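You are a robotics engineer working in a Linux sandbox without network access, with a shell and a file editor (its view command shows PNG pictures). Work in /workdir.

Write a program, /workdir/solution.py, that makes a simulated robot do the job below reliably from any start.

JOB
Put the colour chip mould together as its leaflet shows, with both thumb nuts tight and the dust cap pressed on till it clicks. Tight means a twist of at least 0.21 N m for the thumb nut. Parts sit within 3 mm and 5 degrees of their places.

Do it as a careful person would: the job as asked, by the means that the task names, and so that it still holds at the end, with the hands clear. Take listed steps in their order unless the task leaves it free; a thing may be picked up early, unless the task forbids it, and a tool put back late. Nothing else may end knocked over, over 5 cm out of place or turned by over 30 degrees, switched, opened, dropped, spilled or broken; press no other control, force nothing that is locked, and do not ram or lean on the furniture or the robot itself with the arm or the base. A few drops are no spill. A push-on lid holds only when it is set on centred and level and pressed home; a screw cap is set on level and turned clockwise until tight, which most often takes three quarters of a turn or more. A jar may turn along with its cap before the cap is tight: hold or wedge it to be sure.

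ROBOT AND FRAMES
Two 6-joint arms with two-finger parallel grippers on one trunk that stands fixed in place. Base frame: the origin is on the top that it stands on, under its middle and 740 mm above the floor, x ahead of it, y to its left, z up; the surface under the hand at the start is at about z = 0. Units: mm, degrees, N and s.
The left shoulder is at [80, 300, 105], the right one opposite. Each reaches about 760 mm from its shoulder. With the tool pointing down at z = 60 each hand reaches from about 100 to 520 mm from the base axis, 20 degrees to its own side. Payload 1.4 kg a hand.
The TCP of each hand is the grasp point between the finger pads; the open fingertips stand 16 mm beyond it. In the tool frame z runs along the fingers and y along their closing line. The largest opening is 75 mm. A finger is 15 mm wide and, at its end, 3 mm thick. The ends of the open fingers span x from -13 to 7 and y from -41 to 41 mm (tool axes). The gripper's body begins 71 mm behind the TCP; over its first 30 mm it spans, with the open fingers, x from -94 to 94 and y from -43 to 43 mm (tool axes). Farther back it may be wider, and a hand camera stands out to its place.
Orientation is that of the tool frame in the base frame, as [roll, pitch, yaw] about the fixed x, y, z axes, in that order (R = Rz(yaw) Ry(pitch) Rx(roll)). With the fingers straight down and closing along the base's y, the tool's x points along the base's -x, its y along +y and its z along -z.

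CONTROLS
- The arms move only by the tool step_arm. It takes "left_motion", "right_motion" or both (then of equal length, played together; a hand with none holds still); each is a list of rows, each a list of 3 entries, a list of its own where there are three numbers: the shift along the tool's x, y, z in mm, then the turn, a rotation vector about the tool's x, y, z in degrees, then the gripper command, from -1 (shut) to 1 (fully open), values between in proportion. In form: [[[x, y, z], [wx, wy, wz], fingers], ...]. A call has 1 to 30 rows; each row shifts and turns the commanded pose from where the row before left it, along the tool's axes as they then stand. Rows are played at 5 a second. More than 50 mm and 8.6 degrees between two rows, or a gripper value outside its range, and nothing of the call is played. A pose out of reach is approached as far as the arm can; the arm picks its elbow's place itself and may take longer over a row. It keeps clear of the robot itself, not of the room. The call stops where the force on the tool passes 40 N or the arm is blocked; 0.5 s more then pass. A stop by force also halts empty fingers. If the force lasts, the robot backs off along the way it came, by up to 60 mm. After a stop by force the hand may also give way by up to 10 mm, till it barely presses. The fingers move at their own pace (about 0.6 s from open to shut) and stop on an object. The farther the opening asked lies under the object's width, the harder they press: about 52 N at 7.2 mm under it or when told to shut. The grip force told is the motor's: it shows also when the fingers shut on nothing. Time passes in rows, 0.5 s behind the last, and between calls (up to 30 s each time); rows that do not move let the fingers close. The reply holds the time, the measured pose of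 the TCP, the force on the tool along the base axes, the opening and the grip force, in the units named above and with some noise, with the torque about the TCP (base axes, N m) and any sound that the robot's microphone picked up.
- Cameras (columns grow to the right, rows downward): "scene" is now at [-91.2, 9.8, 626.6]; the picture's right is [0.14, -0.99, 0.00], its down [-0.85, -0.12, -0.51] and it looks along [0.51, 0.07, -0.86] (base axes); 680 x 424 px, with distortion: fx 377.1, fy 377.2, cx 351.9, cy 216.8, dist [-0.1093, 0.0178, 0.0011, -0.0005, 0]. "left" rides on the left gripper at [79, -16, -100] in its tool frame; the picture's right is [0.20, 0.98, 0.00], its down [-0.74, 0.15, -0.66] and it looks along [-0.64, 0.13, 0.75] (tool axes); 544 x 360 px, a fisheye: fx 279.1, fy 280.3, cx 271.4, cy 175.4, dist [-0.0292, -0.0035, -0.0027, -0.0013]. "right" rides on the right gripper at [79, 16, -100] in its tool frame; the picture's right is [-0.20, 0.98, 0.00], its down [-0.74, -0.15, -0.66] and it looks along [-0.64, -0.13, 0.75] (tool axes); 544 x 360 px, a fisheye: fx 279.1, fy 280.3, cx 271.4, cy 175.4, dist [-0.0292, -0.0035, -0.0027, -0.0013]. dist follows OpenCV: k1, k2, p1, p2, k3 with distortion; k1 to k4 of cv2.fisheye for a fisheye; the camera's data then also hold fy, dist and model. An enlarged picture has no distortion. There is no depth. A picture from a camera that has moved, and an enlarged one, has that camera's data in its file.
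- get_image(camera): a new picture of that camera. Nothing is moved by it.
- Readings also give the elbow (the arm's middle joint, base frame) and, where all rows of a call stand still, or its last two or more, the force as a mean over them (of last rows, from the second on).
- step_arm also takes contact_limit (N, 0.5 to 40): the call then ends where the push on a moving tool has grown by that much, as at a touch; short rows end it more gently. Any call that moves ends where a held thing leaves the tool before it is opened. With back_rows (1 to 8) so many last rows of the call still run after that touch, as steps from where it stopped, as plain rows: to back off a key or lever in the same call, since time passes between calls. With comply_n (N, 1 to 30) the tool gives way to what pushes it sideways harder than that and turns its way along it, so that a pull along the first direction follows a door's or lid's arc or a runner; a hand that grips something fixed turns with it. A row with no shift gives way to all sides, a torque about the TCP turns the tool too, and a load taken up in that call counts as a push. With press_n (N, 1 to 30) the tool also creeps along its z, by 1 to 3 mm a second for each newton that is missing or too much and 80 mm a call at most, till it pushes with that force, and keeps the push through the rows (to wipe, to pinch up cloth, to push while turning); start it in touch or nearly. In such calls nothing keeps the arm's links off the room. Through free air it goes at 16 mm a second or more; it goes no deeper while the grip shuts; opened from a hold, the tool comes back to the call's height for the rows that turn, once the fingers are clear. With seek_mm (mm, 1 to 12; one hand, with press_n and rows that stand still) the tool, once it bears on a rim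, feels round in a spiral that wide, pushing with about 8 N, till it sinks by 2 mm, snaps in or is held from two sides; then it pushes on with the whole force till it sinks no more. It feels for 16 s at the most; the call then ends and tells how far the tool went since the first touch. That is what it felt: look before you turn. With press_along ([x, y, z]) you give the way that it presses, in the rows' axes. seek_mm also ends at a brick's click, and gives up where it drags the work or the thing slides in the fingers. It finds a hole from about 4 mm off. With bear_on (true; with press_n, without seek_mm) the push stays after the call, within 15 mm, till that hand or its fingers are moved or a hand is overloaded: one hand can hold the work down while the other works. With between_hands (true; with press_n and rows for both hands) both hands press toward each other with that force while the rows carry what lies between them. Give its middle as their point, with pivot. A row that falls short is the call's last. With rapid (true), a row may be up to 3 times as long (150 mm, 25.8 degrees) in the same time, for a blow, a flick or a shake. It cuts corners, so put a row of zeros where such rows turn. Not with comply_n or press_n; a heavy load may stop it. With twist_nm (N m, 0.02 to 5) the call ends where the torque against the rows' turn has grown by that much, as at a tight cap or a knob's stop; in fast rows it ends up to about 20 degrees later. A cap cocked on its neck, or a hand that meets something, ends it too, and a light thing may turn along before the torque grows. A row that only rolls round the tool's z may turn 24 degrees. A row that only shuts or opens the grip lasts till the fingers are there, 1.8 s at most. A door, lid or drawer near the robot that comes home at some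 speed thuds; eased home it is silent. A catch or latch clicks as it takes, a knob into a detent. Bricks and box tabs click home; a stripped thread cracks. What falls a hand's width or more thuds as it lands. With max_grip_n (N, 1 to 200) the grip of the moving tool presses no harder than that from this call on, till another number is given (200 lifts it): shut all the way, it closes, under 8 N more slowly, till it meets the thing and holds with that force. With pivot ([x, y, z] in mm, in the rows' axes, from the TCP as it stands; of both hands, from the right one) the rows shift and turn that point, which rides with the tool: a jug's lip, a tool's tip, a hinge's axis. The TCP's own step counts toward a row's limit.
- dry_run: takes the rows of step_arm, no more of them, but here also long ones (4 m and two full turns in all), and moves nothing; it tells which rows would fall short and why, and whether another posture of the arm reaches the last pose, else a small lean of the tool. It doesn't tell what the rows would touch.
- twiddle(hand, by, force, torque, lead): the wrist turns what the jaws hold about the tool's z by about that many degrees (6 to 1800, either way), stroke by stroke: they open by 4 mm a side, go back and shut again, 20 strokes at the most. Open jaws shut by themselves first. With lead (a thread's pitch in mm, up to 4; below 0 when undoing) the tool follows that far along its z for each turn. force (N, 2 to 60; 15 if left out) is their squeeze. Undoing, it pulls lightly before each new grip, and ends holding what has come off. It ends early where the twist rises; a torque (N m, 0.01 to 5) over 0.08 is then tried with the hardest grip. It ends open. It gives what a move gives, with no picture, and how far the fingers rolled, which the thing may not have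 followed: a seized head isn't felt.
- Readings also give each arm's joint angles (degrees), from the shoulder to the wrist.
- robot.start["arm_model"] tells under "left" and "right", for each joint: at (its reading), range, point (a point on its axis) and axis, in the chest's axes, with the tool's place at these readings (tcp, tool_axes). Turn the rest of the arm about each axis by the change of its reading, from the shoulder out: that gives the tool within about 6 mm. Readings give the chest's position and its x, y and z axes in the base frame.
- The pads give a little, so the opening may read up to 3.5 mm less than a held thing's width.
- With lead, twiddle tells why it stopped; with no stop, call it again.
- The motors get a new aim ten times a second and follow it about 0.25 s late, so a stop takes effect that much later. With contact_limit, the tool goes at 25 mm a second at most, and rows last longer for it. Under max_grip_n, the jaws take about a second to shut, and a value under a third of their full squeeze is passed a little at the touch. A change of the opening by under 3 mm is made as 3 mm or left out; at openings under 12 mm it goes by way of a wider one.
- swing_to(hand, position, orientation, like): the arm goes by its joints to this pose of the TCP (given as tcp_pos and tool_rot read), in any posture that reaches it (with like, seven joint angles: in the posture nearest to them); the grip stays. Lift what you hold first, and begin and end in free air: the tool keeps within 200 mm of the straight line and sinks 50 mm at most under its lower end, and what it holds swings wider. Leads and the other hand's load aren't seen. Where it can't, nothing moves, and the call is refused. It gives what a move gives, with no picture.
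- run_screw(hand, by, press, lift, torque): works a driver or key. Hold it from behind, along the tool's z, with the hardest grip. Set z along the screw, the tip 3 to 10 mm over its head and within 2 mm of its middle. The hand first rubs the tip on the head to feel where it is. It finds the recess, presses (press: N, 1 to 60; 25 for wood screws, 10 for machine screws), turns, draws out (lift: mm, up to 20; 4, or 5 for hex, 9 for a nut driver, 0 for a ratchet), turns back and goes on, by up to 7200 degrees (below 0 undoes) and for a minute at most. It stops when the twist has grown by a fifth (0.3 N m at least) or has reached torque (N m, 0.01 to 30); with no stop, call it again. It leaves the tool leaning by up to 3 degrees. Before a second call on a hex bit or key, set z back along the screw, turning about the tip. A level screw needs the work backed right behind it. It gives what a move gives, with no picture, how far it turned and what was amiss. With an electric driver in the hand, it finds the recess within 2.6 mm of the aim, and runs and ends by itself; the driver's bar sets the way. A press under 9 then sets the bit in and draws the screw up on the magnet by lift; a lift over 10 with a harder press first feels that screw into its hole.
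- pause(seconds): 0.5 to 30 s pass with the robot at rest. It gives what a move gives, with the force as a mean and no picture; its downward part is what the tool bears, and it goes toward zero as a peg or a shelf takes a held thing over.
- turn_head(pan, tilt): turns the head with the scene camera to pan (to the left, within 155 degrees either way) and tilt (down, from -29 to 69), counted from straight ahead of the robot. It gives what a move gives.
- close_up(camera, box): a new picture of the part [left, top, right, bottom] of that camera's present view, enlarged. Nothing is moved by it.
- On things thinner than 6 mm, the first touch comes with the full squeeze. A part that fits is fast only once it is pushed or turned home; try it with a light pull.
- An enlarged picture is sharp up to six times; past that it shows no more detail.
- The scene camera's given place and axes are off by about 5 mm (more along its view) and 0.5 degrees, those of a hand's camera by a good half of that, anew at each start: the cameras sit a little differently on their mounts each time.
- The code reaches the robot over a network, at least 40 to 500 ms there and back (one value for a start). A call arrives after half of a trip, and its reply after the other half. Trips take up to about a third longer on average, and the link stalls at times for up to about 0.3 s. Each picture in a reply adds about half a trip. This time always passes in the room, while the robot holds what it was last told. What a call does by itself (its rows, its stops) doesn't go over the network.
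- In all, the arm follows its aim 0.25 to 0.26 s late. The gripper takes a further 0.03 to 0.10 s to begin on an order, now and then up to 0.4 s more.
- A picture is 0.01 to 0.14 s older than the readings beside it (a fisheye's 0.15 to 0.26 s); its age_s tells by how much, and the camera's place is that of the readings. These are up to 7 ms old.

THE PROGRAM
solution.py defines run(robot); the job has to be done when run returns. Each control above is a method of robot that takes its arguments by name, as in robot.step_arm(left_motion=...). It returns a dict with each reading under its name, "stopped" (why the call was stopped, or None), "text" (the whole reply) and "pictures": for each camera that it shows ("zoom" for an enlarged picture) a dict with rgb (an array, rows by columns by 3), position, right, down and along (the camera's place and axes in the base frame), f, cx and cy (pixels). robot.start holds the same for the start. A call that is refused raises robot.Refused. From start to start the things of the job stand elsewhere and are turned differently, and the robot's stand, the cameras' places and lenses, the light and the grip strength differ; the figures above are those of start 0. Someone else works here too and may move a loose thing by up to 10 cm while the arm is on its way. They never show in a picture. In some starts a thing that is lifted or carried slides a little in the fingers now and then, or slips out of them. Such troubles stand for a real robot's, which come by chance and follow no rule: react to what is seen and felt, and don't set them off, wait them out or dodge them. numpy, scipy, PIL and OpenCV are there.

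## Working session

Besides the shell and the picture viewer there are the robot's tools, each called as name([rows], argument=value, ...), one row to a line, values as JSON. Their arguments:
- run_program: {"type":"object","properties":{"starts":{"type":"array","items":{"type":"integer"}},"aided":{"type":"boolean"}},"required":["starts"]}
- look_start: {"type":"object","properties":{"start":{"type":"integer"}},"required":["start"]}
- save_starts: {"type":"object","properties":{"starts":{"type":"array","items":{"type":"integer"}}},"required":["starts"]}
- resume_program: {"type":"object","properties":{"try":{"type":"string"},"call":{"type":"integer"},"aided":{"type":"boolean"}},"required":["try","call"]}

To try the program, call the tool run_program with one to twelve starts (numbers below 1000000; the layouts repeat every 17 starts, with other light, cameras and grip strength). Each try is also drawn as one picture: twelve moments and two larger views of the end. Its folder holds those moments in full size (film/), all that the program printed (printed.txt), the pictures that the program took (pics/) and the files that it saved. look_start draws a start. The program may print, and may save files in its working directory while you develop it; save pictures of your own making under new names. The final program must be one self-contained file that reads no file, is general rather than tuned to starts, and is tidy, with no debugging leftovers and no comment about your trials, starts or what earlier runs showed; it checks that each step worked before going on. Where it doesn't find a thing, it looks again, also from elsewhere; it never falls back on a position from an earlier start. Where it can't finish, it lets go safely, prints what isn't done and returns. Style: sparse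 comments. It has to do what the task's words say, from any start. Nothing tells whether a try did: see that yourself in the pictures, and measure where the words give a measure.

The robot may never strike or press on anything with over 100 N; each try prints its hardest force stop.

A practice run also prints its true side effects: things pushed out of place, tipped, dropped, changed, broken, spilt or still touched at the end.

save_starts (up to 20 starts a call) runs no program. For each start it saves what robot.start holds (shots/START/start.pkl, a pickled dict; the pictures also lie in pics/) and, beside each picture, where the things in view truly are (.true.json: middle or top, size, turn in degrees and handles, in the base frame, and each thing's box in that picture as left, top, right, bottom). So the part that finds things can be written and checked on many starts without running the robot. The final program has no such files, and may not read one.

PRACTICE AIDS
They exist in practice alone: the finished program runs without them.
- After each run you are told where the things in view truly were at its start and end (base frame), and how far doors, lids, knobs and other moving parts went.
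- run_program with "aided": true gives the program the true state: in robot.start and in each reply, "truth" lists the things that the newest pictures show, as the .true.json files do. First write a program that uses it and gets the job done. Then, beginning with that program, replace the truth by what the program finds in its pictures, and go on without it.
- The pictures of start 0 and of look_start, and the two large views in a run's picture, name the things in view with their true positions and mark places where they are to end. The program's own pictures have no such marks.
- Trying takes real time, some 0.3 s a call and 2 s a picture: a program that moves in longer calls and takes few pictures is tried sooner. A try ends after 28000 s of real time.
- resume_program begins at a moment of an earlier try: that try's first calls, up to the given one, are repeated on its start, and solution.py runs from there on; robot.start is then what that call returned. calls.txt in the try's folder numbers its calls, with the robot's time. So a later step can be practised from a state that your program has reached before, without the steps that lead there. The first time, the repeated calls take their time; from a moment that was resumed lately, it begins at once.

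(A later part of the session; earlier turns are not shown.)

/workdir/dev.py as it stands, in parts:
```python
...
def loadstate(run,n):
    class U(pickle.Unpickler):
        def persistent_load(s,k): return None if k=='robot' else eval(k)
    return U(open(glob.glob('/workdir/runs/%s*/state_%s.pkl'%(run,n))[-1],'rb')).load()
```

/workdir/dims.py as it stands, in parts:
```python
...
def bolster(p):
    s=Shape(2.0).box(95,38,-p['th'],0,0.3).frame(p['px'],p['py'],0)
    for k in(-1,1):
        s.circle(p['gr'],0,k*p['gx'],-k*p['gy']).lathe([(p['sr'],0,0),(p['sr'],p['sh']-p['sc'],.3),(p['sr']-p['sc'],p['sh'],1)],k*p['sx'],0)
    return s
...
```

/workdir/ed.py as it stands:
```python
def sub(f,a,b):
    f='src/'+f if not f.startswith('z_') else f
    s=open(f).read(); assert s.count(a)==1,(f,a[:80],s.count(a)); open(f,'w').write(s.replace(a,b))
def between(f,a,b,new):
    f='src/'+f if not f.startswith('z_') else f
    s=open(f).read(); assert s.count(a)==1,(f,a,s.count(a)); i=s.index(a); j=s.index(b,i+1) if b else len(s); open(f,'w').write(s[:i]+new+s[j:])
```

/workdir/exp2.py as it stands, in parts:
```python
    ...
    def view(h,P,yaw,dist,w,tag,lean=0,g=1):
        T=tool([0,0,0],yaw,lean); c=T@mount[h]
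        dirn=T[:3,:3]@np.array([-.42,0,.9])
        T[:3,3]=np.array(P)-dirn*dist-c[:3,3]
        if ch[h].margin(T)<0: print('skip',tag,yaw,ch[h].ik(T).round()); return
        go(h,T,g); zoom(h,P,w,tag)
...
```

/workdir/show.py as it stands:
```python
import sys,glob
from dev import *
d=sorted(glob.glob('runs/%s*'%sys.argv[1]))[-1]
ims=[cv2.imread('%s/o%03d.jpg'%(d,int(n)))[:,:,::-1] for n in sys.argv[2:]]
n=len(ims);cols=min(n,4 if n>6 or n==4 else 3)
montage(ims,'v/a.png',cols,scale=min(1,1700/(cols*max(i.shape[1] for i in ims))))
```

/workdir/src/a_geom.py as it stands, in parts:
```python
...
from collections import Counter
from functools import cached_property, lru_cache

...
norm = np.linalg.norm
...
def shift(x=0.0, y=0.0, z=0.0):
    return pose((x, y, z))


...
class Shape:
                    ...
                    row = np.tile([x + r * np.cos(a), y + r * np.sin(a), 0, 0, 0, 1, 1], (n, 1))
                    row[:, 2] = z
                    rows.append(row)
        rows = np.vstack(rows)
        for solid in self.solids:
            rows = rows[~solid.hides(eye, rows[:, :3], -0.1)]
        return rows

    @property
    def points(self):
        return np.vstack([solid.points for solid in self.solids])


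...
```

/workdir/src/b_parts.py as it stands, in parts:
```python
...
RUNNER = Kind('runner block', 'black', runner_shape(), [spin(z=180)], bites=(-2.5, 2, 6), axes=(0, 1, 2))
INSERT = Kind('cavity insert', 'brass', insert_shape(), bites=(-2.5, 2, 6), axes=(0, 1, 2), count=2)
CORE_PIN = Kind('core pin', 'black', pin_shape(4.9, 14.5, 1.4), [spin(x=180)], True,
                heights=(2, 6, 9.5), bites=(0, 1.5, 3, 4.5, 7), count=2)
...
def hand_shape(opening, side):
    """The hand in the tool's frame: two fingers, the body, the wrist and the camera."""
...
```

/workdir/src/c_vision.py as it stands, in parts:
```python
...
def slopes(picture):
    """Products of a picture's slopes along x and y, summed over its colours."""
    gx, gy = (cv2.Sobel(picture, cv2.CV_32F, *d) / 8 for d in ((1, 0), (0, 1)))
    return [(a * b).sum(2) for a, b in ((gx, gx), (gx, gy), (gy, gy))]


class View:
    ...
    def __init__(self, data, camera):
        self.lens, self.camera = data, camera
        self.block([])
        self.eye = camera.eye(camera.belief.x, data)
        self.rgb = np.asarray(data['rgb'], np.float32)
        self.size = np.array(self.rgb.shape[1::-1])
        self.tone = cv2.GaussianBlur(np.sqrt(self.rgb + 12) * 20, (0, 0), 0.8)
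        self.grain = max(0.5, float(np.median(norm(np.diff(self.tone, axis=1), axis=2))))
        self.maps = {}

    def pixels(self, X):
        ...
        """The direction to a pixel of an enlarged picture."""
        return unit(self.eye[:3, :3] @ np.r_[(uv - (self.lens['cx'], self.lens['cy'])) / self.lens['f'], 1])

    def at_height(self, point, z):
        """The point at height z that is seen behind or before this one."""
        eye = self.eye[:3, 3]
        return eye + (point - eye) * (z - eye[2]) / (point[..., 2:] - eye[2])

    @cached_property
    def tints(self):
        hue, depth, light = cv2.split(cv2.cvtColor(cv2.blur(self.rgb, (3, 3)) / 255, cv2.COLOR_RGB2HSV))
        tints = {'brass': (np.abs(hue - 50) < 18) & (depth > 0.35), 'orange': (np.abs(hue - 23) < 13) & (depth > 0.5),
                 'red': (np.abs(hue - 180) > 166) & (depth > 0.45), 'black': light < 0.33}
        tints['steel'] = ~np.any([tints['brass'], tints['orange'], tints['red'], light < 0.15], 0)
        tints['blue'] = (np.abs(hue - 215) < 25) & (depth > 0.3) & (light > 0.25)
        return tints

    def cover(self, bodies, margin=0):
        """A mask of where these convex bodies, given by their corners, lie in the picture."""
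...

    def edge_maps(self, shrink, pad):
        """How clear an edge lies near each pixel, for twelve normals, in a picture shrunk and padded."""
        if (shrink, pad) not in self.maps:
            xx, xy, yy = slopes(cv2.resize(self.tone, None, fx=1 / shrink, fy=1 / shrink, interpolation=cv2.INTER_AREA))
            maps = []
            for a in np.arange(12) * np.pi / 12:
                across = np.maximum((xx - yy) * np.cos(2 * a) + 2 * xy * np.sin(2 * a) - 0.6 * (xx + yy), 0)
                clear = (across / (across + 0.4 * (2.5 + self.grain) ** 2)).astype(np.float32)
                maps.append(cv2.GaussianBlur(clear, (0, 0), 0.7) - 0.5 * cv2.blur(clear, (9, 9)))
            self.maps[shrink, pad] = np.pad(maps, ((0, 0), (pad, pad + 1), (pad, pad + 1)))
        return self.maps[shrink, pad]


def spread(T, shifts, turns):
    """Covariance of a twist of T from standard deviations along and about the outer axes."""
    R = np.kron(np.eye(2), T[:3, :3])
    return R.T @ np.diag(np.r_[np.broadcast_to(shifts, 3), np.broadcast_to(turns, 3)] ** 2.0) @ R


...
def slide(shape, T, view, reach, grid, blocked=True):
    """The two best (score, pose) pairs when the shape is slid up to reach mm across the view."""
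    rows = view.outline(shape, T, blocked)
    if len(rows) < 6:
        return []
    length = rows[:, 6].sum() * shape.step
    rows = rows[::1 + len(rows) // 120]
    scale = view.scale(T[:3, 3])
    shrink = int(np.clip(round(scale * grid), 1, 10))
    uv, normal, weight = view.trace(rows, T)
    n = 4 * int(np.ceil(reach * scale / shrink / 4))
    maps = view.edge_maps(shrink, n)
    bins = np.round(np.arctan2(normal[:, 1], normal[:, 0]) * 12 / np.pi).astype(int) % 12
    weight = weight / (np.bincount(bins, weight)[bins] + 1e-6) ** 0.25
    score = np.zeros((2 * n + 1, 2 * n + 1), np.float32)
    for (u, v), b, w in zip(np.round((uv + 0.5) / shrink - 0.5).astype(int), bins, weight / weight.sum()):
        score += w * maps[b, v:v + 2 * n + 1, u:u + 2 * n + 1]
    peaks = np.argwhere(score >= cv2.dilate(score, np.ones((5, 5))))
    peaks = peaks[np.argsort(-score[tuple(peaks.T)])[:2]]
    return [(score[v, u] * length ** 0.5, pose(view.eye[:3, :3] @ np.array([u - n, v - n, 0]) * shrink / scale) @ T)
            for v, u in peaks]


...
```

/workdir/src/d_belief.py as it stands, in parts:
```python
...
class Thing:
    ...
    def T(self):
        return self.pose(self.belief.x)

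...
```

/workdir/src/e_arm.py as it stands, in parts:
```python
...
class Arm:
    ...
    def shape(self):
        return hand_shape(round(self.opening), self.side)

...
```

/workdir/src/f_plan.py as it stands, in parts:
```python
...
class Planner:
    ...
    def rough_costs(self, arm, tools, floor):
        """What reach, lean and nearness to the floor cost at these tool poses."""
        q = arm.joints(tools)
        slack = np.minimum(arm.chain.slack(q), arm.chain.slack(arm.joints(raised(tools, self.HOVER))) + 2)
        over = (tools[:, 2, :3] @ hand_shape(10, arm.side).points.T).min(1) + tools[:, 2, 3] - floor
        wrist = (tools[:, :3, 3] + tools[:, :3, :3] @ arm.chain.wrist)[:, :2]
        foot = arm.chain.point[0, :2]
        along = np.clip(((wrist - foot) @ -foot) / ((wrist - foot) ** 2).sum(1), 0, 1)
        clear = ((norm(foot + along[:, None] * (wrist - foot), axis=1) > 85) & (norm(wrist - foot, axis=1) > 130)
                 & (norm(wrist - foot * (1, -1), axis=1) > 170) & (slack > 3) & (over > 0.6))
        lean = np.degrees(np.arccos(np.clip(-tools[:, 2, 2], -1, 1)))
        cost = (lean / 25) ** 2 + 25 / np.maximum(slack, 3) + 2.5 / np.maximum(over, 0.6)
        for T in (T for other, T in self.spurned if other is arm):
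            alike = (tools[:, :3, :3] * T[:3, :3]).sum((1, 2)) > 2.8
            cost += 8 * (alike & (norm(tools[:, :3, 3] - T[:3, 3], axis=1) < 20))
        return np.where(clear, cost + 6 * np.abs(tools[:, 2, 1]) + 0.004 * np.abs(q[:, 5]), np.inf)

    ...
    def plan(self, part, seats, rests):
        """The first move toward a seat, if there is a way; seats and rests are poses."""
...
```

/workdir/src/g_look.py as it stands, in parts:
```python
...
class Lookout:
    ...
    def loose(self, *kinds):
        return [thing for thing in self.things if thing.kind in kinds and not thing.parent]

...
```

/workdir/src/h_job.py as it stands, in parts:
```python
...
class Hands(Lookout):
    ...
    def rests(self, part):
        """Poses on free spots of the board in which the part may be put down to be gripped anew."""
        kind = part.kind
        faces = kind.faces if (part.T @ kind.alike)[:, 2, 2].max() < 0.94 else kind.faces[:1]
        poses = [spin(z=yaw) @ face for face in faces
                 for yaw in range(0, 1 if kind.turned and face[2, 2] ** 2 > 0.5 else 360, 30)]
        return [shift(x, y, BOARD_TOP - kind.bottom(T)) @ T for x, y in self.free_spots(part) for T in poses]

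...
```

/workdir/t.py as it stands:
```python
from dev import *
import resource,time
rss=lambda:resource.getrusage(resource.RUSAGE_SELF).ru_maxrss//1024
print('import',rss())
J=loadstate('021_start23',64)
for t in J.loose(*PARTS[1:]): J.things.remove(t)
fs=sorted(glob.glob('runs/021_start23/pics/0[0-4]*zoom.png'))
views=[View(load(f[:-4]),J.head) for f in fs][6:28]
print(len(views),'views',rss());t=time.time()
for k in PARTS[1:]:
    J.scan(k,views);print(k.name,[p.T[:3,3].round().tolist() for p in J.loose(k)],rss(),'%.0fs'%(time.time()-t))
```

```bash
cd /workdir; cat > e1.py <<'E'
from ed import *
sub('a_geom.py','from functools import cached_property, lru_cache','from functools import lru_cache')
sub('c_vision.py','''        self.rgb = np.asarray(data['rgb'], np.float32)
        self.size = np.array(self.rgb.shape[1::-1])
        self.tone = cv2.GaussianBlur(np.sqrt(self.rgb + 12) * 20, (0, 0), 0.8)
        self.grain = max(0.5, float(np.median(norm(np.diff(self.tone, axis=1), axis=2))))
        self.maps = {}
''','''        self.rgb = np.asarray(data['rgb'])
        self.size = np.array(self.rgb.shape[1::-1])
        self.grain = max(0.5, float(np.median(norm(np.diff(self.tone, axis=1), axis=2))))

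    @property
    @lru_cache(2)
    def tone(self):
        return cv2.GaussianBlur(np.sqrt(np.float32(self.rgb) + 12) * 20, (0, 0), 0.8)
''')
sub('c_vision.py','''    @cached_property
    def tints(self):
        hue, depth, light = cv2.split(cv2.cvtColor(cv2.blur(self.rgb, (3, 3)) / 255, cv2.COLOR_RGB2HSV))''','''    @property
    @lru_cache(2)
    def tints(self):
        hue, depth, light = cv2.split(cv2.cvtColor(cv2.blur(np.float32(self.rgb) / 255, (3, 3)), cv2.COLOR_RGB2HSV))''')
between('c_vision.py','    def edge_maps(self','\n\ndef spread(','''    @lru_cache(4)
    def edge_maps(self, shrink):
        """How clear an edge lies near each pixel of the shrunk picture, for twelve normals."""
        xx, xy, yy = slopes(cv2.resize(self.tone, None, fx=1 / shrink, fy=1 / shrink, interpolation=cv2.INTER_AREA))
        maps = []
        for a in np.arange(12) * np.pi / 12:
            across = np.maximum((xx - yy) * np.cos(2 * a) + 2 * xy * np.sin(2 * a) - 0.6 * (xx + yy), 0)
            clear = (across / (across + 0.4 * (2.5 + self.grain) ** 2)).astype(np.float32)
            maps.append(cv2.GaussianBlur(clear, (0, 0), 0.7) - 0.5 * cv2.blur(clear, (9, 9)))
        return np.array(maps)

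    @lru_cache(2)
    def padded_maps(self, shrink, pad):
        return np.pad(self.edge_maps(shrink), ((0, 0), (pad, pad + 1), (pad, pad + 1)))
''')
sub('c_vision.py','maps = view.edge_maps(shrink, n)','maps = view.padded_maps(shrink, n)')
sub('f_plan.py','''        over = (tools[:, 2, :3] @ hand_shape(10, arm.side).points.T).min(1) + tools[:, 2, 3] - floor
''','''        over = tools[:, 2, 3] - floor + np.min([(tools[:, 2, :3] @ solid.points.T).min(1)
                                                for solid in hand_shape(10, arm.side).solids], 0)
''')
E
python3 e1.py; python3 t.py; cat > t1.py <<'E'
from dev import *
import time,resource
rss=lambda:resource.getrusage(resource.RUSAGE_SELF).ru_maxrss//1024
for run,n,kind in (('021_start17',200,CORE_PIN),('021_start26',67,RUNNER),('021_start26',67,INSERT)):
    J=loadstate(run,n);J.planner.spurned=[];J.attempt=None
    for p in J.loose(kind):
        t=time.time();m=J.planner.plan(p,[J.bolster.T@shift(z=12)],J.rests(p));print(kind.name,m and m.cost,rss(),time.time()-t)
E
python3 t1.py
```

```text
import 83
21 views 133
cavity insert [[363.0, 80.0, 21.0], [333.0, 8.0, 21.0]] 147 4s
locating ring [[198.0, -579.0, 14.0]] 180 9s
dust cap [[310.0, -467.0, 16.0]] 200 11s
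runner block [[112.0, 13.0, 13.0]] 200 19s
thumb nut [[161.0, -396.0, 9.0], [227.0, -461.0, 22.0]] 202 29s
sprue bush [] 206 39s
guide pin [[427.0, 120.0, 40.0], [521.0, -389.0, 14.0]] 206 51s
core pin [[482.0, 47.0, 14.0], [446.0, -78.0, 22.0]] 207 61s
core pin 20.198590013038284 130 1.7605304718017578
core pin 71.4563065851961 206 4.351777791976929
runner block 93.49582456068018 206 1.7754724025726318
cavity insert 19.01122439187226 206 0.1978006362915039
cavity insert 90.56633872365038 206 1.4820477962493896
```

run_program(starts=[34,35,36,37,38,40,41,43], aided=true)

```text
start 34: the program ran to its end; ended at 1749 s after 882 calls; force stops 0; side effects: none; picture: runs/025_start34/film.png
truly, at the start (base frame, mm): mould bolster middle [245.0, -35.0, 42.0], turned -90.0 degrees; cavity insert middle [107.0, 60.0, 13.0], turned 86.0 degrees; guide pin middle [427.0, 242.0, 29.0], turned -52.0 degrees; core pin middle [426.0, 187.0, 23.0], turned 95.0 degrees; cavity insert middle [265.0, 238.0, 21.0], turned 6.0 degrees; guide pin middle [461.0, -15.0, 29.0], turned -37.0 degrees; core pin middle [480.0, 49.0, 9.0], turned 95.0 degrees; runner block middle [115.0, -38.0, 13.0], turned -75.0 degrees; top plate middle [390.0, -55.0, 23.0], turned -90.0 degrees; sprue bush middle [453.0, -351.0, 25.0], turned -113.0 degrees; locating ring middle [363.0, -252.0, 14.0], turned 6.0 degrees; dust cap middle [452.0, -127.0, 16.0], turned -146.0 degrees; thumb nut middle [157.0, -121.0, 13.0], turned 79.0 degrees; thumb nut middle [177.0, -187.0, 17.0], turned 115.0 degrees; orange t-shirt middle [353.0, 414.0, 32.0], its own corners (two of the hem, then the upper outer ends) [[393.0, 367.0, 2.0], [353.0, 431.0, 1.0], [372.0, 525.0, 7.0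], [422.0, 445.0, 13.0]], the middle of its top edge [374.0, 534.0, 4.0], 19% lying open; folded orange t-shirt middle [281.0, -478.0, 31.0], turned -89.0 degrees
truly, at the end (base frame, mm): mould bolster middle [244.0, -35.0, 42.0], turned -90.0 degrees; cavity insert middle [244.0, -6.0, 31.0], turned 90.0 degrees; guide pin middle [261.0, 23.0, 39.0], turned -135.0 degrees; core pin middle [233.0, 3.0, 42.0], turned 93.0 degrees; cavity insert middle [244.0, -62.0, 31.0], turned -90.0 degrees; guide pin middle [228.0, -92.0, 39.0], turned -157.0 degrees; core pin middle [255.0, -71.0, 42.0], turned 141.0 degrees; top plate middle [244.0, -34.0, 51.0], turned -90.0 degrees; locating ring middle [244.0, -34.0, 63.0], turned 45.0 degrees; dust cap middle [244.0, -34.0, 78.0], turned -112.0 degrees; thumb nut middle [245.0, 45.0, 67.0], turned -59.0 degrees; thumb nut middle [244.0, -115.0, 67.0], turned 5.0 degrees; orange t-shirt middle [353.0, 414.0, 32.0], its own corners (two of the hem, then the upper outer ends) [[393.0, 367.0, 2.0], [353.0, 431.0, 1.0], [372.0, 525.0, 7.0], [422.0, 445.0, 13.0]], the middle of its top edge [374.0, 534.0, 4.0], 19% lying open; folded orange t-shirt middle [281.0, -478.0, 31.0], turned -89.0 degrees; folded orange t-shirt middle [279.0, -486.0, 10.0], turned -91.0 degrees; air compressor power switch middle [615.0, 616.0, 43.0], turned to -0.0 degrees (shut 0.0, open 50.0)
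truly, parts that move: air compressor power switch turns from 0 (shut) to 50 (open) degrees: -0 at the start, -0 to -0 on the way, -0 at the end
The mould is together, its nuts are tight and the cap has clicked.

start 35: the program crashed; ended at 1270 s after 744 calls; force stops 0; side effects: none; picture: runs/025_start35/film.png
truly, at the start (base frame, mm): mould bolster middle [245.0, -35.0, 42.0], turned -90.0 degrees; cavity insert middle [107.0, 52.0, 13.0], turned 94.0 degrees; guide pin middle [413.0, 312.0, 7.0], turned 1.0 degrees; core pin middle [446.0, 185.0, 23.0], turned 66.0 degrees; cavity insert middle [322.0, 119.0, 21.0], turned 153.0 degrees; guide pin middle [456.0, 151.0, 29.0], turned 101.0 degrees; core pin middle [483.0, 234.0, 5.0], turned 90.0 degrees; runner block middle [189.0, 270.0, 21.0], turned -165.0 degrees; top plate middle [390.0, -55.0, 23.0], turned -90.0 degrees; sprue bush middle [444.0, 112.0, 25.0], turned -137.0 degrees; locating ring middle [171.0, -207.0, 14.0], turned 16.0 degrees; dust cap middle [166.0, -146.0, 16.0], turned 124.0 degrees; thumb nut middle [247.0, -267.0, 17.0], turned 45.0 degrees; thumb nut middle [338.0, -249.0, 17.0], turned -87.0 degrees; orange t-shirt middle [353.0, 414.0, 32.0], its own corners (two of the hem, then the upper outer ends) [[393.0, 367.0, 2.0], [353.0, 431.0, 1.0], [372.0, 525.0, 7.0], [422.0, 445.0, 13.0]], the middle of its top edge [374.0, 534.0, 4.0], 18% lying open; folded orange t-shirt middle [281.0, -478.0, 31.0], turned -89.0 degrees
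truly, at the end (base frame, mm): mould bolster middle [245.0, -35.0, 42.0], turned -90.0 degrees; cavity insert middle [245.0, -6.0, 31.0], turned 90.0 degrees; guide pin middle [414.0, 312.0, 7.0], turned 1.0 degrees; core pin middle [234.0, 3.0, 43.0], turned 68.0 degrees; cavity insert middle [245.0, -62.0, 31.0], turned -90.0 degrees; guide pin middle [261.0, 23.0, 39.0], turned 50.0 degrees; core pin middle [255.0, -71.0, 43.0], turned -105.0 degrees; runner block middle [245.0, -34.0, 31.0], turned 90.0 degrees; top plate middle [390.0, -55.0, 23.0], turned -90.0 degrees; sprue bush middle [444.0, 112.0, 25.0], turned -137.0 degrees; locating ring middle [171.0, -207.0, 14.0], turned 15.0 degrees; dust cap middle [166.0, -146.0, 16.0], turned 124.0 degrees; thumb nut middle [247.0, -267.0, 17.0], turned 45.0 degrees; thumb nut middle [338.0, -249.0, 17.0], turned -87.0 degrees; blue kit board middle [315.0, -35.0, 12.0], turned -90.0 degrees; orange t-shirt middle [353.0, 414.0, 32.0], its own corners (two of the hem, then the upper outer ends) [[393.0, 367.0, 2.0], [353.0, 431.0, 1.0], [372.0, 525.0, 7.0], [422.0, 445.0, 13.0]], the middle of its top edge [374.0, 534.0, 4.0], 18% lying open
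too many troubles

start 36: the program crashed; ended at 734 s after 435 calls; force stops 0; side effects: none; picture: runs/025_start36/film.png
truly, at the start (base frame, mm): mould bolster middle [245.0, 115.0, 42.0], turned -90.0 degrees; cavity insert middle [87.0, 110.0, 13.0], turned 114.0 degrees; guide pin middle [452.0, 297.0, 29.0], turned -168.0 degrees; core pin middle [472.0, 335.0, 15.0], turned -9.0 degrees; guide pin middle [431.0, 390.0, 29.0], turned -164.0 degrees; core pin middle [444.0, 161.0, 23.0], turned 126.0 degrees; runner block middle [273.0, 337.0, 21.0], turned -54.0 degrees; top plate middle [390.0, 95.0, 23.0], turned -90.0 degrees; sprue bush middle [175.0, -83.0, 25.0], turned 0.0 degrees; locating ring middle [330.0, -89.0, 14.0], turned -10.0 degrees; dust cap middle [301.0, -162.0, 16.0], turned 113.0 degrees; thumb nut middle [156.0, 27.0, 10.0], turned 110.0 degrees; thumb nut middle [474.0, -150.0, 12.0], turned -78.0 degrees; folded orange t-shirt middle [281.0, -328.0, 31.0], turned -89.0 degrees; folded orange t-shirt middle [279.0, -336.0, 10.0], turned -91.0 degrees; blue kit board middle [315.0, 115.0, 12.0], turned -90.0 degrees
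truly, at the end (base frame, mm): mould bolster middle [245.0, 115.0, 42.0], turned -90.0 degrees; cavity insert middle [245.0, 142.0, 31.0], turned 90.0 degrees; guide pin middle [452.0, 297.0, 29.0], turned -168.0 degrees; core pin middle [472.0, 335.0, 15.0], turned -9.0 degrees; cavity insert middle [153.0, 398.0, 19.0], turned 135.0 degrees; guide pin middle [431.0, 390.0, 29.0], turned -164.0 degrees; core pin middle [444.0, 161.0, 23.0], turned 126.0 degrees; runner block middle [245.0, 114.0, 31.0], turned -90.0 degrees; top plate middle [390.0, 95.0, 23.0], turned -90.0 degrees; sprue bush middle [175.0, -83.0, 25.0], turned 0.0 degrees; locating ring middle [330.0, -89.0, 14.0], turned -10.0 degrees; dust cap middle [301.0, -162.0, 16.0], turned 113.0 degrees; thumb nut middle [156.0, 27.0, 10.0], turned 110.0 degrees; thumb nut middle [474.0, -150.0, 12.0], turned -78.0 degrees; folded orange t-shirt middle [281.0, -328.0, 31.0], turned -89.0 degrees; folded orange t-shirt middle [279.0, -336.0, 10.0], turned -91.0 degrees
too many troubles

start 37: the program crashed; ended at 705 s after 394 calls; force stops 0; side effects: none; picture: runs/025_start37/film.png
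truly, at the start (base frame, mm): mould bolster middle [146.0, 131.0, 40.0], turned -87.0 degrees; cavity insert middle [256.0, 157.0, 21.0], turned 105.0 degrees; guide pin middle [447.0, 168.0, 29.0], turned 105.0 degrees; core pin middle [448.0, 246.0, 23.0], turned -121.0 degrees; cavity insert middle [154.0, 288.0, 19.0], turned -31.0 degrees; guide pin middle [451.0, 139.0, 29.0], turned -62.0 degrees; core pin middle [486.0, -138.0, 12.0], turned -46.0 degrees; runner block middle [335.0, 312.0, 21.0], turned -177.0 degrees; top plate middle [390.0, -5.0, 23.0], turned -90.0 degrees; sprue bush middle [384.0, -264.0, 25.0], turned -136.0 degrees; locating ring middle [321.0, -260.0, 14.0], turned -174.0 degrees; dust cap middle [157.0, -280.0, 13.0], turned 10.0 degrees; thumb nut middle [461.0, -230.0, 17.0], turned 57.0 degrees; thumb nut middle [231.0, -268.0, 17.0], turned -32.0 degrees; orange t-shirt middle [353.0, 464.0, 32.0], its own corners (two of the hem, then the upper outer ends) [[393.0, 417.0, 2.0], [353.0, 481.0, 1.0], [372.0, 575.0, 7.0], [422.0, 495.0, 13.0]], the middle of its top edge [374.0, 584.0, 4.0], 19% lying open; folded orange t-shirt middle [281.0, -428.0, 31.0], turned -89.0 degrees
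truly, at the end (base frame, mm): mould bolster middle [146.0, 131.0, 40.0], turned -87.0 degrees; cavity insert middle [149.0, 103.0, 29.0], turned -87.0 degrees; guide pin middle [447.0, 168.0, 29.0], turned 105.0 degrees; core pin middle [448.0, 246.0, 23.0], turned -121.0 degrees; cavity insert middle [153.0, 288.0, 19.0], turned -31.0 degrees; guide pin middle [451.0, 139.0, 29.0], turned -62.0 degrees; core pin middle [486.0, -138.0, 12.0], turned -46.0 degrees; runner block middle [147.0, 132.0, 29.0], turned -87.0 degrees; top plate middle [390.0, -5.0, 23.0], turned -90.0 degrees; sprue bush middle [384.0, -264.0, 25.0], turned -136.0 degrees; locating ring middle [321.0, -260.0, 14.0], turned -174.0 degrees; dust cap middle [157.0, -280.0, 13.0], turned 10.0 degrees; thumb nut middle [461.0, -230.0, 17.0], turned 57.0 degrees; thumb nut middle [231.0, -268.0, 17.0], turned -32.0 degrees; folded orange t-shirt middle [281.0, -428.0, 31.0], turned -89.0 degrees; folded orange t-shirt middle [279.0, -436.0, 10.0], turned -91.0 degrees
too many troubles

start 38: the program ran to its end; ended at 1573 s after 834 calls; force stops 0; side effects: none; picture: runs/025_start38/film.png
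truly, at the start (base frame, mm): mould bolster middle [245.0, 15.0, 42.0], turned -90.0 degrees; cavity insert middle [265.0, 240.0, 21.0], turned 43.0 degrees; guide pin middle [446.0, 298.0, 29.0], turned -15.0 degrees; core pin middle [452.0, 54.0, 23.0], turned -49.0 degrees; cavity insert middle [168.0, 241.0, 21.0], turned -110.0 degrees; guide pin middle [444.0, 177.0, 29.0], turned 179.0 degrees; core pin middle [473.0, 306.0, 15.0], turned 165.0 degrees; runner block middle [167.0, 116.0, 21.0], turned 76.0 degrees; top plate middle [390.0, -5.0, 23.0], turned -90.0 degrees; sprue bush middle [311.0, -270.0, 25.0], turned 28.0 degrees; locating ring middle [398.0, -187.0, 14.0], turned -170.0 degrees; dust cap middle [458.0, 12.0, 16.0], turned 130.0 degrees; thumb nut middle [149.0, -42.0, 12.0], turned 124.0 degrees; thumb nut middle [169.0, -166.0, 17.0], turned -84.0 degrees; orange t-shirt middle [353.0, 464.0, 32.0], its own corners (two of the hem, then the upper outer ends) [[393.0, 417.0, 2.0], [353.0, 481.0, 1.0], [372.0, 575.0, 7.0], [422.0, 495.0, 13.0]], the middle of its top edge [374.0, 584.0, 4.0], 19% lying open; folded orange t-shirt middle [281.0, -428.0, 31.0], turned -89.0 degrees
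truly, at the end (base frame, mm): mould bolster middle [244.0, 15.0, 42.0], turned -90.0 degrees; cavity insert middle [244.0, -13.0, 31.0], turned -90.0 degrees; guide pin middle [228.0, -42.0, 39.0], turned -69.0 degrees; core pin middle [255.0, -22.0, 42.0], turned -74.0 degrees; cavity insert middle [245.0, 43.0, 31.0], turned 89.0 degrees; guide pin middle [261.0, 73.0, 39.0], turned 101.0 degrees; core pin middle [234.0, 53.0, 43.0], turned 139.0 degrees; top plate middle [245.0, 16.0, 51.0], turned -90.0 degrees; locating ring middle [244.0, 17.0, 63.0], turned -179.0 degrees; dust cap middle [245.0, 17.0, 78.0], turned 101.0 degrees; thumb nut middle [244.0, -65.0, 67.0], turned 87.0 degrees; thumb nut middle [245.0, 95.0, 67.0], turned -23.0 degrees; folded orange t-shirt middle [281.0, -428.0, 31.0], turned -89.0 degrees; orange t-shirt middle [353.0, 464.0, 32.0], its own corners (two of the hem, then the upper outer ends) [[393.0, 417.0, 2.0], [353.0, 481.0, 1.0], [372.0, 575.0, 7.0], [422.0, 494.0, 13.0]], the middle of its top edge [374.0, 583.0, 3.0], 19% lying open; folded orange t-shirt middle [279.0, -436.0, 10.0], turned -91.0 degrees; air compressor power switch middle [615.0, 666.0, 43.0], turned to -0.0 degrees (shut 0.0, open 50.0)
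truly, parts that move: air compressor power switch turns from 0 (shut) to 50 (open) degrees: -0 at the start, -0 to -0 on the way, -0 at the end
The mould is together, its nuts are tight and the cap has clicked.

start 40: the program crashed; ended at 1156 s after 859 calls; force stops 0; side effects: none; picture: runs/025_start40/film.png
truly, at the start (base frame, mm): mould bolster middle [245.0, -185.0, 42.0], turned -90.0 degrees; cavity insert middle [323.0, 9.0, 21.0], turned -9.0 degrees; guide pin middle [428.0, 121.0, 29.0], turned 162.0 degrees; core pin middle [473.0, 46.0, 15.0], turned -2.0 degrees; cavity insert middle [353.0, 81.0, 21.0], turned -127.0 degrees; guide pin middle [444.0, -248.0, 29.0], turned -80.0 degrees; core pin middle [437.0, -78.0, 23.0], turned -14.0 degrees; runner block middle [104.0, 14.0, 13.0], turned 148.0 degrees; top plate middle [390.0, -205.0, 23.0], turned -90.0 degrees; sprue bush middle [270.0, -446.0, 25.0], turned 142.0 degrees; locating ring middle [402.0, -409.0, 14.0], turned 85.0 degrees; dust cap middle [337.0, -468.0, 16.0], turned 25.0 degrees; thumb nut middle [179.0, -409.0, 17.0], turned 160.0 degrees; thumb nut middle [166.0, -358.0, 17.0], turned 135.0 degrees; orange t-shirt middle [353.0, 264.0, 32.0], its own corners (two of the hem, then the upper outer ends) [[393.0, 217.0, 2.0], [353.0, 281.0, 1.0], [372.0, 375.0, 7.0], [422.0, 295.0, 13.0]], the middle of its top edge [374.0, 384.0, 4.0], 19% lying open; folded orange t-shirt middle [281.0, -628.0, 31.0], turned -89.0 degrees
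truly, at the end (base frame, mm): mould bolster middle [245.0, -185.0, 42.0], turned -90.0 degrees; cavity insert middle [245.0, -157.0, 31.0], turned 89.0 degrees; guide pin middle [261.0, -127.0, 39.0], turned 113.0 degrees; core pin middle [234.0, -148.0, 43.0], turned -39.0 degrees; cavity insert middle [245.0, -213.0, 31.0], turned -91.0 degrees; guide pin middle [229.0, -243.0, 39.0], turned -5.0 degrees; core pin middle [256.0, -222.0, 43.0], turned -76.0 degrees; runner block middle [245.0, -185.0, 31.0], turned -91.0 degrees; top plate middle [246.0, -186.0, 51.0], turned -90.0 degrees; sprue bush middle [270.0, -446.0, 25.0], turned 142.0 degrees; locating ring middle [402.0, -409.0, 14.0], turned 85.0 degrees; dust cap middle [337.0, -468.0, 16.0], turned 26.0 degrees; thumb nut middle [179.0, -409.0, 17.0], turned 160.0 degrees; thumb nut middle [245.0, -265.0, 74.0], turned 167.0 degrees; orange t-shirt middle [353.0, 264.0, 32.0], its own corners (two of the hem, then the upper outer ends) [[393.0, 217.0, 2.0], [353.0, 281.0, 1.0], [372.0, 375.0, 7.0], [422.0, 295.0, 13.0]], the middle of its top edge [374.0, 384.0, 4.0], 19% lying open; blue kit board middle [315.0, -185.0, 12.0], turned -90.0 degrees
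truly, parts that move: air compressor power switch turns from 0 (shut) to 50 (open) degrees: -0 at the start, -0 to -0 on the way, -0 at the end
too many troubles

start 41: the program crashed; ended at 1341 s after 698 calls; force stops 0; side effects: none; picture: runs/025_start41/film.png
truly, at the start (base frame, mm): mould bolster middle [245.0, -85.0, 42.0], turned -90.0 degrees; cavity insert middle [80.0, -52.0, 13.0], turned 140.0 degrees; guide pin middle [444.0, -30.0, 29.0], turned 99.0 degrees; core pin middle [457.0, 148.0, 23.0], turned 41.0 degrees; cavity insert middle [152.0, 22.0, 18.0], turned 46.0 degrees; guide pin middle [486.0, 175.0, 6.0], turned -90.0 degrees; core pin middle [473.0, -178.0, 15.0], turned -80.0 degrees; runner block middle [264.0, 154.0, 21.0], turned -73.0 degrees; top plate middle [390.0, -105.0, 23.0], turned -90.0 degrees; sprue bush middle [454.0, -234.0, 25.0], turned -95.0 degrees; locating ring middle [259.0, -372.0, 14.0], turned 79.0 degrees; thumb nut middle [453.0, -421.0, 14.0], turned 178.0 degrees; thumb nut middle [174.0, -153.0, 17.0], turned -55.0 degrees; orange t-shirt middle [353.0, 364.0, 32.0], its own corners (two of the hem, then the upper outer ends) [[393.0, 317.0, 2.0], [353.0, 381.0, 1.0], [372.0, 475.0, 7.0], [422.0, 395.0, 13.0]], the middle of its top edge [374.0, 484.0, 4.0], 19% lying open; blue kit board middle [315.0, -85.0, 12.0], turned -90.0 degrees; mould leaflet middle [590.0, -102.0, 133.0], turned -90.0 degrees
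truly, at the end (base frame, mm): mould bolster middle [245.0, -85.0, 42.0], turned -90.0 degrees; cavity insert middle [245.0, -113.0, 31.0], turned -90.0 degrees; guide pin middle [230.0, -143.0, 39.0], turned 173.0 degrees; core pin middle [235.0, -48.0, 43.0], turned 51.0 degrees; cavity insert middle [245.0, -57.0, 31.0], turned 89.0 degrees; guide pin middle [261.0, -27.0, 39.0], turned -10.0 degrees; core pin middle [257.0, -123.0, 43.0], turned -101.0 degrees; runner block middle [245.0, -85.0, 31.0], turned -90.0 degrees; top plate middle [246.0, -86.0, 51.0], turned -90.0 degrees; sprue bush middle [454.0, -234.0, 25.0], turned -95.0 degrees; locating ring middle [259.0, -372.0, 14.0], turned 79.0 degrees; dust cap middle [156.0, -383.0, 13.0], turned -11.0 degrees; thumb nut middle [453.0, -421.0, 14.0], turned 178.0 degrees; thumb nut middle [245.0, -165.0, 74.0], turned -124.0 degrees; blue kit board middle [315.0, -85.0, 12.0], turned -90.0 degrees; orange t-shirt middle [353.0, 364.0, 32.0], its own corners (two of the hem, then the upper outer ends) [[393.0, 317.0, 2.0], [353.0, 381.0, 1.0], [372.0, 475.0, 7.0], [422.0, 395.0, 13.0]], the middle of its top edge [374.0, 484.0, 4.0], 19% lying open
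too many troubles

start 43: the program crashed; ended at 1563 s after 944 calls; force stops 0; side effects: none; picture: runs/025_start43/film.png
truly, at the start (base frame, mm): mould bolster middle [245.0, -85.0, 42.0], turned -90.0 degrees; cavity insert middle [185.0, 115.0, 21.0], turned 137.0 degrees; guide pin middle [451.0, 115.0, 29.0], turned 145.0 degrees; core pin middle [445.0, 0.0, 23.0], turned 109.0 degrees; cavity insert middle [150.0, -26.0, 18.0], turned 108.0 degrees; guide pin middle [458.0, 73.0, 29.0], turned 30.0 degrees; core pin middle [423.0, 185.0, 23.0], turned 126.0 degrees; runner block middle [199.0, 261.0, 10.0], turned -35.0 degrees; top plate middle [390.0, -105.0, 23.0], turned -90.0 degrees; sprue bush middle [201.0, -363.0, 25.0], turned 179.0 degrees; locating ring middle [158.0, -165.0, 12.0], turned -88.0 degrees; dust cap middle [382.0, -380.0, 16.0], turned -8.0 degrees; thumb nut middle [179.0, -224.0, 17.0], turned 79.0 degrees; thumb nut middle [156.0, -316.0, 10.0], turned -63.0 degrees; orange t-shirt middle [353.0, 364.0, 32.0], its own corners (two of the hem, then the upper outer ends) [[393.0, 317.0, 2.0], [353.0, 381.0, 1.0], [372.0, 475.0, 7.0], [422.0, 395.0, 13.0]], the middle of its top edge [374.0, 484.0, 4.0], 19% lying open; blue kit board middle [315.0, -85.0, 12.0], turned -90.0 degrees
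truly, at the end (base frame, mm): mould bolster middle [245.0, -85.0, 42.0], turned -90.0 degrees; guide pin middle [260.0, -27.0, 39.0], turned 94.0 degrees; core pin middle [255.0, -121.0, 43.0], turned 99.0 degrees; guide pin middle [228.0, -143.0, 39.0], turned -2.0 degrees; core pin middle [233.0, -47.0, 43.0], turned 127.0 degrees; runner block middle [244.0, -84.0, 31.0], turned -90.0 degrees; top plate middle [244.0, -85.0, 51.0], turned -90.0 degrees; sprue bush middle [201.0, -363.0, 25.0], turned 179.0 degrees; locating ring middle [157.0, -165.0, 11.0], turned -88.0 degrees; dust cap middle [382.0, -380.0, 16.0], turned -8.0 degrees; thumb nut middle [244.0, -5.0, 67.0], turned 63.0 degrees; thumb nut middle [156.0, -316.0, 10.0], turned -63.0 degrees; blue kit board middle [315.0, -85.0, 12.0], turned -90.0 degrees; orange t-shirt middle [353.0, 364.0, 32.0], its own corners (two of the hem, then the upper outer ends) [[393.0, 317.0, 2.0], [353.0, 381.0, 1.0], [372.0, 475.0, 7.0], [422.0, 395.0, 13.0]], the middle of its top edge [374.0, 484.0, 4.0], 19% lying open; air compressor power switch middle [615.0, 566.0, 43.0], turned to -0.0 degrees (shut 0.0, open 50.0); mould leaflet middle [582.0, -92.0, 133.0], turned -91.0 degrees
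truly, parts that move: air compressor power switch turns from 0 (shut) to 50 (open) degrees: -0 at the start, -0 to -0 on the way, -0 at the end
too many troubles
```

```bash
cd /workdir; pkill -f "sleep 60"; sort -k2 -n v/mem.txt | tail -1; for s in 34 35 36 37 38 40 41 43; do echo "== $s"; grep -E "SURVEY|TROUBLE|NOT SEATED|STOPPED|SOUND|TIGHT|PRESS|END" runs/025_start$s/log.txt | cut -c1-190; done
```

```text
05:37:08 1403 1.14
== 34
  417 SURVEY missing [] off [ 5.2 -2.5  0. ] FALSE guide pin [423.4 235.   40.3]
 1175 TROUBLE the guide pin has slid too far in the fingers call 380 in ['install', 'insert']
 2189 TIGHT right 100 turned 2222 [0.07, 0.09, 0.04, 0.07, 0.15, 0.22, 0.3, 0.34, 0.28, 0.23, 0.28, 0.38, 0.4, 0.47]
 2247 TIGHT left 100 turned 2185 [0.01, 0.02, -0.06, 0.07, 0.15, 0.18, 0.2, 0.21, 0.26, 0.33, 0.3, 0.37, 0.37, 0.43]
 2283 TIGHT right 100 turned 2237 [0.01, -0.01, 0.06, -0.01, -0.06, -0.04, 0.0, -0.02, -0.01, 0.04, 0.04, -0.04, 0.2, 0.54]
 2510   SOUND heard: snap [-1.3, 2.4, 11.0]
 2515 PRESS True [ 1.1 -0.2 18.3]
 2515 END None cpu 203 clock 1518.8 calls 876
== 35
  402 SURVEY missing [] off [0.1 0.9 0. ]
 1089 TROUBLE the guide pin is not where it was call 385 in ['install', 'approach', 'inspect']
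 1178 TROUBLE the guide pin is not where it was call 423 in ['install', 'approach', 'inspect']
 1289 TROUBLE the guide pin is not where it was call 466 in ['install', 'approach', 'inspect']
 1393 TROUBLE the guide pin is not where it was call 504 in ['install', 'approach', 'inspect']
 1530 TROUBLE the guide pin is not where it was call 567 in ['install', 'approach', 'inspect']
 1631 TROUBLE the guide pin is not where it was call 613 in ['install', 'approach', 'inspect']
 1752 TROUBLE the guide pin is not where it was call 678 in ['install', 'approach', 'inspect']
 1874 END too many troubles cpu 371
== 36
  387 SURVEY missing ['cavity insert'] off [0.5 4.5 0. ]
  642 TROUBLE the cavity insert is not where it was call 186 in ['install', 'approach', 'inspect']
  701 TROUBLE the cavity insert is not where it was call 222 in ['install', 'approach', 'inspect']
  764 TROUBLE the left arm does not get to its goal call 272 in ['install', 'take', 'go', 'reach']
  781 TROUBLE the cavity insert is not where it was call 280 in ['install', 'approach']
  836 TROUBLE the cavity insert is not where it was call 314 in ['install', 'approach']
  899 TROUBLE the cavity insert is not where it was call 354 in ['install', 'approach', 'inspect']
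  977 TROUBLE the cavity insert is not where it was call 395 in ['install', 'approach']
 1052 END too many troubles cpu 166
== 37
  291 SURVEY missing [] off [-0.2 -0.   0.7]
  561 TROUBLE the cavity insert is not where it was call 161 in ['install', 'approach']
  609 TROUBLE the cavity insert is not where it was call 185 in ['install', 'approach']
  657 TROUBLE the cavity insert is not where it was call 209 in ['install', 'approach']
  704 TROUBLE the cavity insert is not where it was call 233 in ['install', 'approach']
  774 TROUBLE the cavity insert is not where it was call 272 in ['install', 'approach', 'inspect']
  840 TROUBLE the cavity insert is not where it was call 311 in ['install', 'approach', 'inspect']
  943 TROUBLE the cavity insert is not where it was call 359 in ['install', 'approach']
 1011 END too many troubles cpu 168
== 38
  402 SURVEY missing [] off [6.6 0.1 0. ]
  678 TROUBLE the cavity insert is not where it was call 176 in ['install', 'approach', 'inspect']
  732   STOPPED stopped in row 6 (left hand): the held thing left the tool; the commanded pose is now the measured one
  732 TROUBLE the left arm was stopped: stopped in row 6 (left hand): the held thing left the tool; the commanded pose is now the measured one call 206 in ['install', 'insert', 'travel', 're
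 2167 TIGHT right 100 turned 2235 [0.02, 0.03, 0.07, 0.03, 0.07, 0.06, 0.07, 0.06, 0.16, 0.17, 0.18, 0.3, 0.34, 0.43]
 2216 TIGHT left 100 turned 2156 [-0.01, -0.05, -0.02, -0.01, -0.01, 0.03, -0.05, 0.14, 0.23, 0.27, 0.34, 0.39, 0.36, 0.46]
 2257 TIGHT right 100 turned 2258 [0.02, -0.01, 0.0, 0.0, -0.02, 0.03, 0.0, -0.01, -0.01, 0.03, 0.15, 0.31, 0.41, 0.5]
 2463   SOUND heard: snap [-1.8, 0.3, 14.1]
 2468 PRESS True [-0.4  0.3 18.4]
 2468 END None cpu 199 clock 1558.5 calls 828
== 40
  330 SURVEY missing ['thumb nut'] off [2.8 1.6 0. ]
 1215 TROUBLE the thumb nut is not where it was call 479 in ['install', 'approach', 'inspect']
 1388 TROUBLE the thumb nut is not where it was call 565 in ['screw_down', 'work', 'look']
 1477 TROUBLE the thumb nut is not where it was call 618 in ['install', 'approach', 'inspect']
 1555 TROUBLE the thumb nut is not where it was call 671 in ['install', 'approach', 'inspect']
 1633 TROUBLE the thumb nut is not where it was call 724 in ['install', 'approach', 'inspect']
 1668 TROUBLE the thumb nut is not where it was call 749 in ['install', 'approach', 'inspect']
 1750 TROUBLE the thumb nut is not where it was call 802 in ['install', 'approach', 'inspect']
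 1835 END too many troubles cpu 324
== 41
  403 SURVEY missing ['dust cap'] off [ 1.2 -0.8  0. ] FALSE guide pin [162.4  62.4   6.1]
  624 TROUBLE the right arm does not get to its goal call 153 in ['install', 'take', 'go', 'reach']
  647 TROUBLE the right arm does not get to its goal call 170 in ['install', 'take', 'go', 'reach']
 1137 TROUBLE the guide pin is not where it was call 383 in ['install', 'approach', 'inspect']
 1578 TROUBLE the thumb nut is not where it was call 576 in ['install', 'approach']
 1640 TROUBLE the thumb nut is not where it was call 606 in ['install', 'approach']
 1700 TROUBLE the thumb nut is not where it was call 635 in ['install', 'approach']
 1736 TROUBLE the thumb nut is not where it was call 655 in ['install', 'approach', 'inspect']
 1803 END too many troubles cpu 261
== 43
  402 SURVEY missing [] off [11.3 -2.9  0.1] FALSE guide pin [460.4  19.5  35.1]
 1086 TROUBLE the guide pin is not where it was call 404 in ['install', 'approach', 'inspect']
 1449 TROUBLE the thumb nut is not where it was call 565 in ['install', 'approach']
 1522 TROUBLE the thumb nut is not where it was call 601 in ['install', 'approach']
 1596 TROUBLE the thumb nut is not where it was call 636 in ['install', 'approach']
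 1639 TROUBLE the thumb nut is not where it was call 663 in ['install', 'approach']
 1682 TROUBLE the thumb nut is not where it was call 689 in ['install', 'approach']
 1808 TROUBLE the thumb nut is not where it was call 766 in ['screw_down', 'work', 'look']
 2209 END too many troubles cpu 325
```

```bash
cd /workdir; grep -n -B7 "TROUBLE" runs/025_start35/log.txt | grep -v "grip\|STATE" | cut -c1-175 | head -44; grep -m3 "scan guide\|guide pin score" runs/025_start35/log.txt | cut -c1-170
```

```text
337- 1075   o117 guide pin score 0.85 seen 86 sur 3 d [-0.8  0.9  1.7] [-0.7 -0.3  0. ] at [262.2  23.6  40.5] TRUE [261  23  39] t0 y50.0
338- 1075 INSTALLED guide pin [  0.2   0.3   0.   -0.    0.  -45. ] clock 706.8 call 380
340- 1077 plan guide pin left cost 65.0 from [417.9 307.4  19.7] z [ -0.    0.1 -10. ] to [247.2 148.3  27.7] z [ -0.  -0. -10.] seat None [24, 24]
341- 1078 plan guide pin left cost 65.0 from [417.9 307.4  19.7] z [ -0.    0.1 -10. ] to [247.2 148.3  27.7] z [ -0.  -0. -10.] seat None [24, 24]
343- 1089   o118 polish guide pin 0.40 [405.1 311.3  14.5] axis [ 1.4 -8.1  5.7] TRUE [413 312   7] t87 y1.0
344: 1089 TROUBLE the guide pin is not where it was call 385 in ['install', 'approach', 'inspect']
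346- 1151   o119 guide pin score 0.76 seen 126 sur 7 d [-8.3 -5.5 10.2] [ 0.9  0.  -1.4] at [410.1 307.1  16.1] TRUE [413 312   7] t87 y1.0
347- 1151 scan guide pin 20 [[418.0, 311.0, 6.0]]
348- 1153 plan guide pin left cost 68.1 from [417.5 295.6  18.8] z [ 0.   2.7 -9.6] to [243.7 161.7  27. ] z [ 0.  -2.6 -9.7] seat None [24, 24]
349- 1155 plan guide pin left cost 68.1 from [417.5 295.6  18.8] z [ 0.   2.7 -9.6] to [243.7 161.7  27. ] z [ 0.  -2.6 -9.7] seat None [24, 24]
351- 1178   o120 polish guide pin 0.47 [428.5 303.1  10.5] axis [0.2 1.  9.9] TRUE [413 312   7] t87 y1.0
352: 1178 TROUBLE the guide pin is not where it was call 423 in ['install', 'approach', 'inspect']
--
359- 1266   o122 polish guide pin 0.66 [168.8 138.9   3.8] axis [ -0.1 -10.    0. ] TRUE [261  23  39] t0 y50.0
360- 1266   o123 guide pin score 0.66 seen 117 sur 1 d [ 2.6 -0.  -2.1] [-0.  -0.   0.1] at [168.8 138.9   3.8] TRUE [261  23  39] t0 y50.0
361- 1269 plan NONE guide pin [168.4 138.8   4. ] [ -0. -10.   0.]
362- 1275   o124 polish guide pin 0.59 [165.  160.4   5.7] axis [ 0.1 10.  -0.1] TRUE [261  23  39] t0 y50.0
363- 1276   o125 guide pin score 0.63 seen 119 sur 0 d [ 0.3  0.  -0.5] [-0.  -0.   0.3] at [165.1 160.4   5.4] TRUE [261  23  39] t0 y50.0
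364- 1278 plan NONE guide pin [165.  160.4   5.5] [ -0.1 -10.    0. ]
365- 1289   o126 polish guide pin 0.43 [166.5 181.6   6.4] axis [ 0.1 10.  -0.1] TRUE [261  23  39] t0 y50.0
366: 1289 TROUBLE the guide pin is not where it was call 466 in ['install', 'approach', 'inspect']
--
368- 1346   o127 guide pin score 0.74 seen 126 sur 6 d [-8.1 -5.4 10. ] [ 0.8  0.  -1.5] at [409.9 306.9  15.9] TRUE [413 312   7] t87 y1.0
369- 1346 scan guide pin 19 [[417.0, 311.0, 6.0]]
370- 1349 plan guide pin left cost 72.4 from [417.4 309.2  19.4] z [ 0.1  5.1 -8.6] to [242.1 145.2  27.4] z [ 4.3  2.5 -8.7] seat None [19, 24]
371- 1351 plan guide pin left cost 72.4 from [417.4 309.2  19.4] z [ 0.1  5.1 -8.6] to [242.1 145.2  27.4] z [ 4.3  2.5 -8.7] seat None [19, 24]
373- 1392   o128 polish guide pin 0.53 [424.7 304.4  12.4] axis [-0.1 -9.9  1.6] TRUE [414 312   7] t87 y1.0
374- 1393   o129 guide pin score 0.53 seen 119 sur 0 d [-0.4  0.4  3.4] [ 0.3 -0.   0. ] at [424.7 304.4  12.3] TRUE [414 312   7] t87 y1.0
375: 1393 TROUBLE the guide pin is not where it was call 504 in ['install', 'approach', 'inspect']
--
377- 1451 scan guide pin 21 []
378- 1506   o130 guide pin score 0.69 seen 99 sur 0 d [ 0.1  1.8 -0.2] [-0.   0.   1.9] at [266.1  -1.2  48.1] TRUE [261  23  39] t0 y50.0
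379- 1506 scan guide pin 17 [[266.0, -1.0, 48.0]]
380- 1507 plan guide pin right cost 47.9 from [265.8 -23.5  58.1] z [ 0.   7.1 -7.1] to [ 262.9 -179.3   51.3] z [ 6.1 -3.5 -7.1] seat None [24, 24]
381- 1508 plan guide pin right cost 47.9 from [265.8 -23.5  58.1] z [ 0.   7.1 -7.1] to [ 262.9 -179.3   51.3] z [ 6.1 -3.5 -7.1] seat None [24, 24]
383- 1530   o131 polish guide pin 0.49 [247.9 -28.   53.5] axis [ 9.2 -3.4  1.8] TRUE [261  23  39] t0 y50.0
384: 1530 TROUBLE the guide pin is not where it was call 567 in ['install', 'approach', 'inspect']
--
391- 1607   o133 polish guide pin 0.61 [168.7 139.1   3.8] axis [ 0.1 10.  -0.1] TRUE [261  23  39] t0 y50.0
392- 1608   o134 guide pin score 0.64 seen 117 sur 1 d [ 2.6 -0.9 -2.1] [-0.  -0.   0.5] at [168.8 138.    3.8] TRUE [261  23  39] t0 y50.0
393- 1610 plan NONE guide pin [168.7 138.    3.7] [ -0.1 -10.    0. ]
394- 1616   o135 polish guide pin 0.63 [164.4 159.8   6.7] axis [ 0.3 10.  -0.5] TRUE [261  23  39] t0 y50.0
395- 1616   o136 guide pin score 0.62 seen 120 sur 0 d [-0.3  0.1  0.6] [-0.1 -0.   1.6] at [164.6 160.    6.5] TRUE [261  23  39] t0 y50.0
396- 1619 plan NONE guide pin [164.7 160.    6. ] [ -0.1 -10.    0. ]
  354   o13 guide pin score 0.78 seen 127 sur 7 d [-7.9 -5.2  9.6] [ 0.8 -0.2 -1.5] at [411.3 307.6  15.5] TRUE [413 312   7] t87 y1.0
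  355   o14 guide pin score 0.76 seen 108 sur 1 d [ 3.6  1.1 -3.8] [ 0.4 -0.4 -0. ] at [463.  151.9  25.2] TRUE [456 151  29] t0 y101.0
  355 scan guide pin 22 [[418.0, 312.0, 6.0], [460.0, 151.0, 28.0]]
```

```bash
cd /workdir; python3 show.py 025_start35 119 118 120 122 128 130
```

```text
(no output)
```

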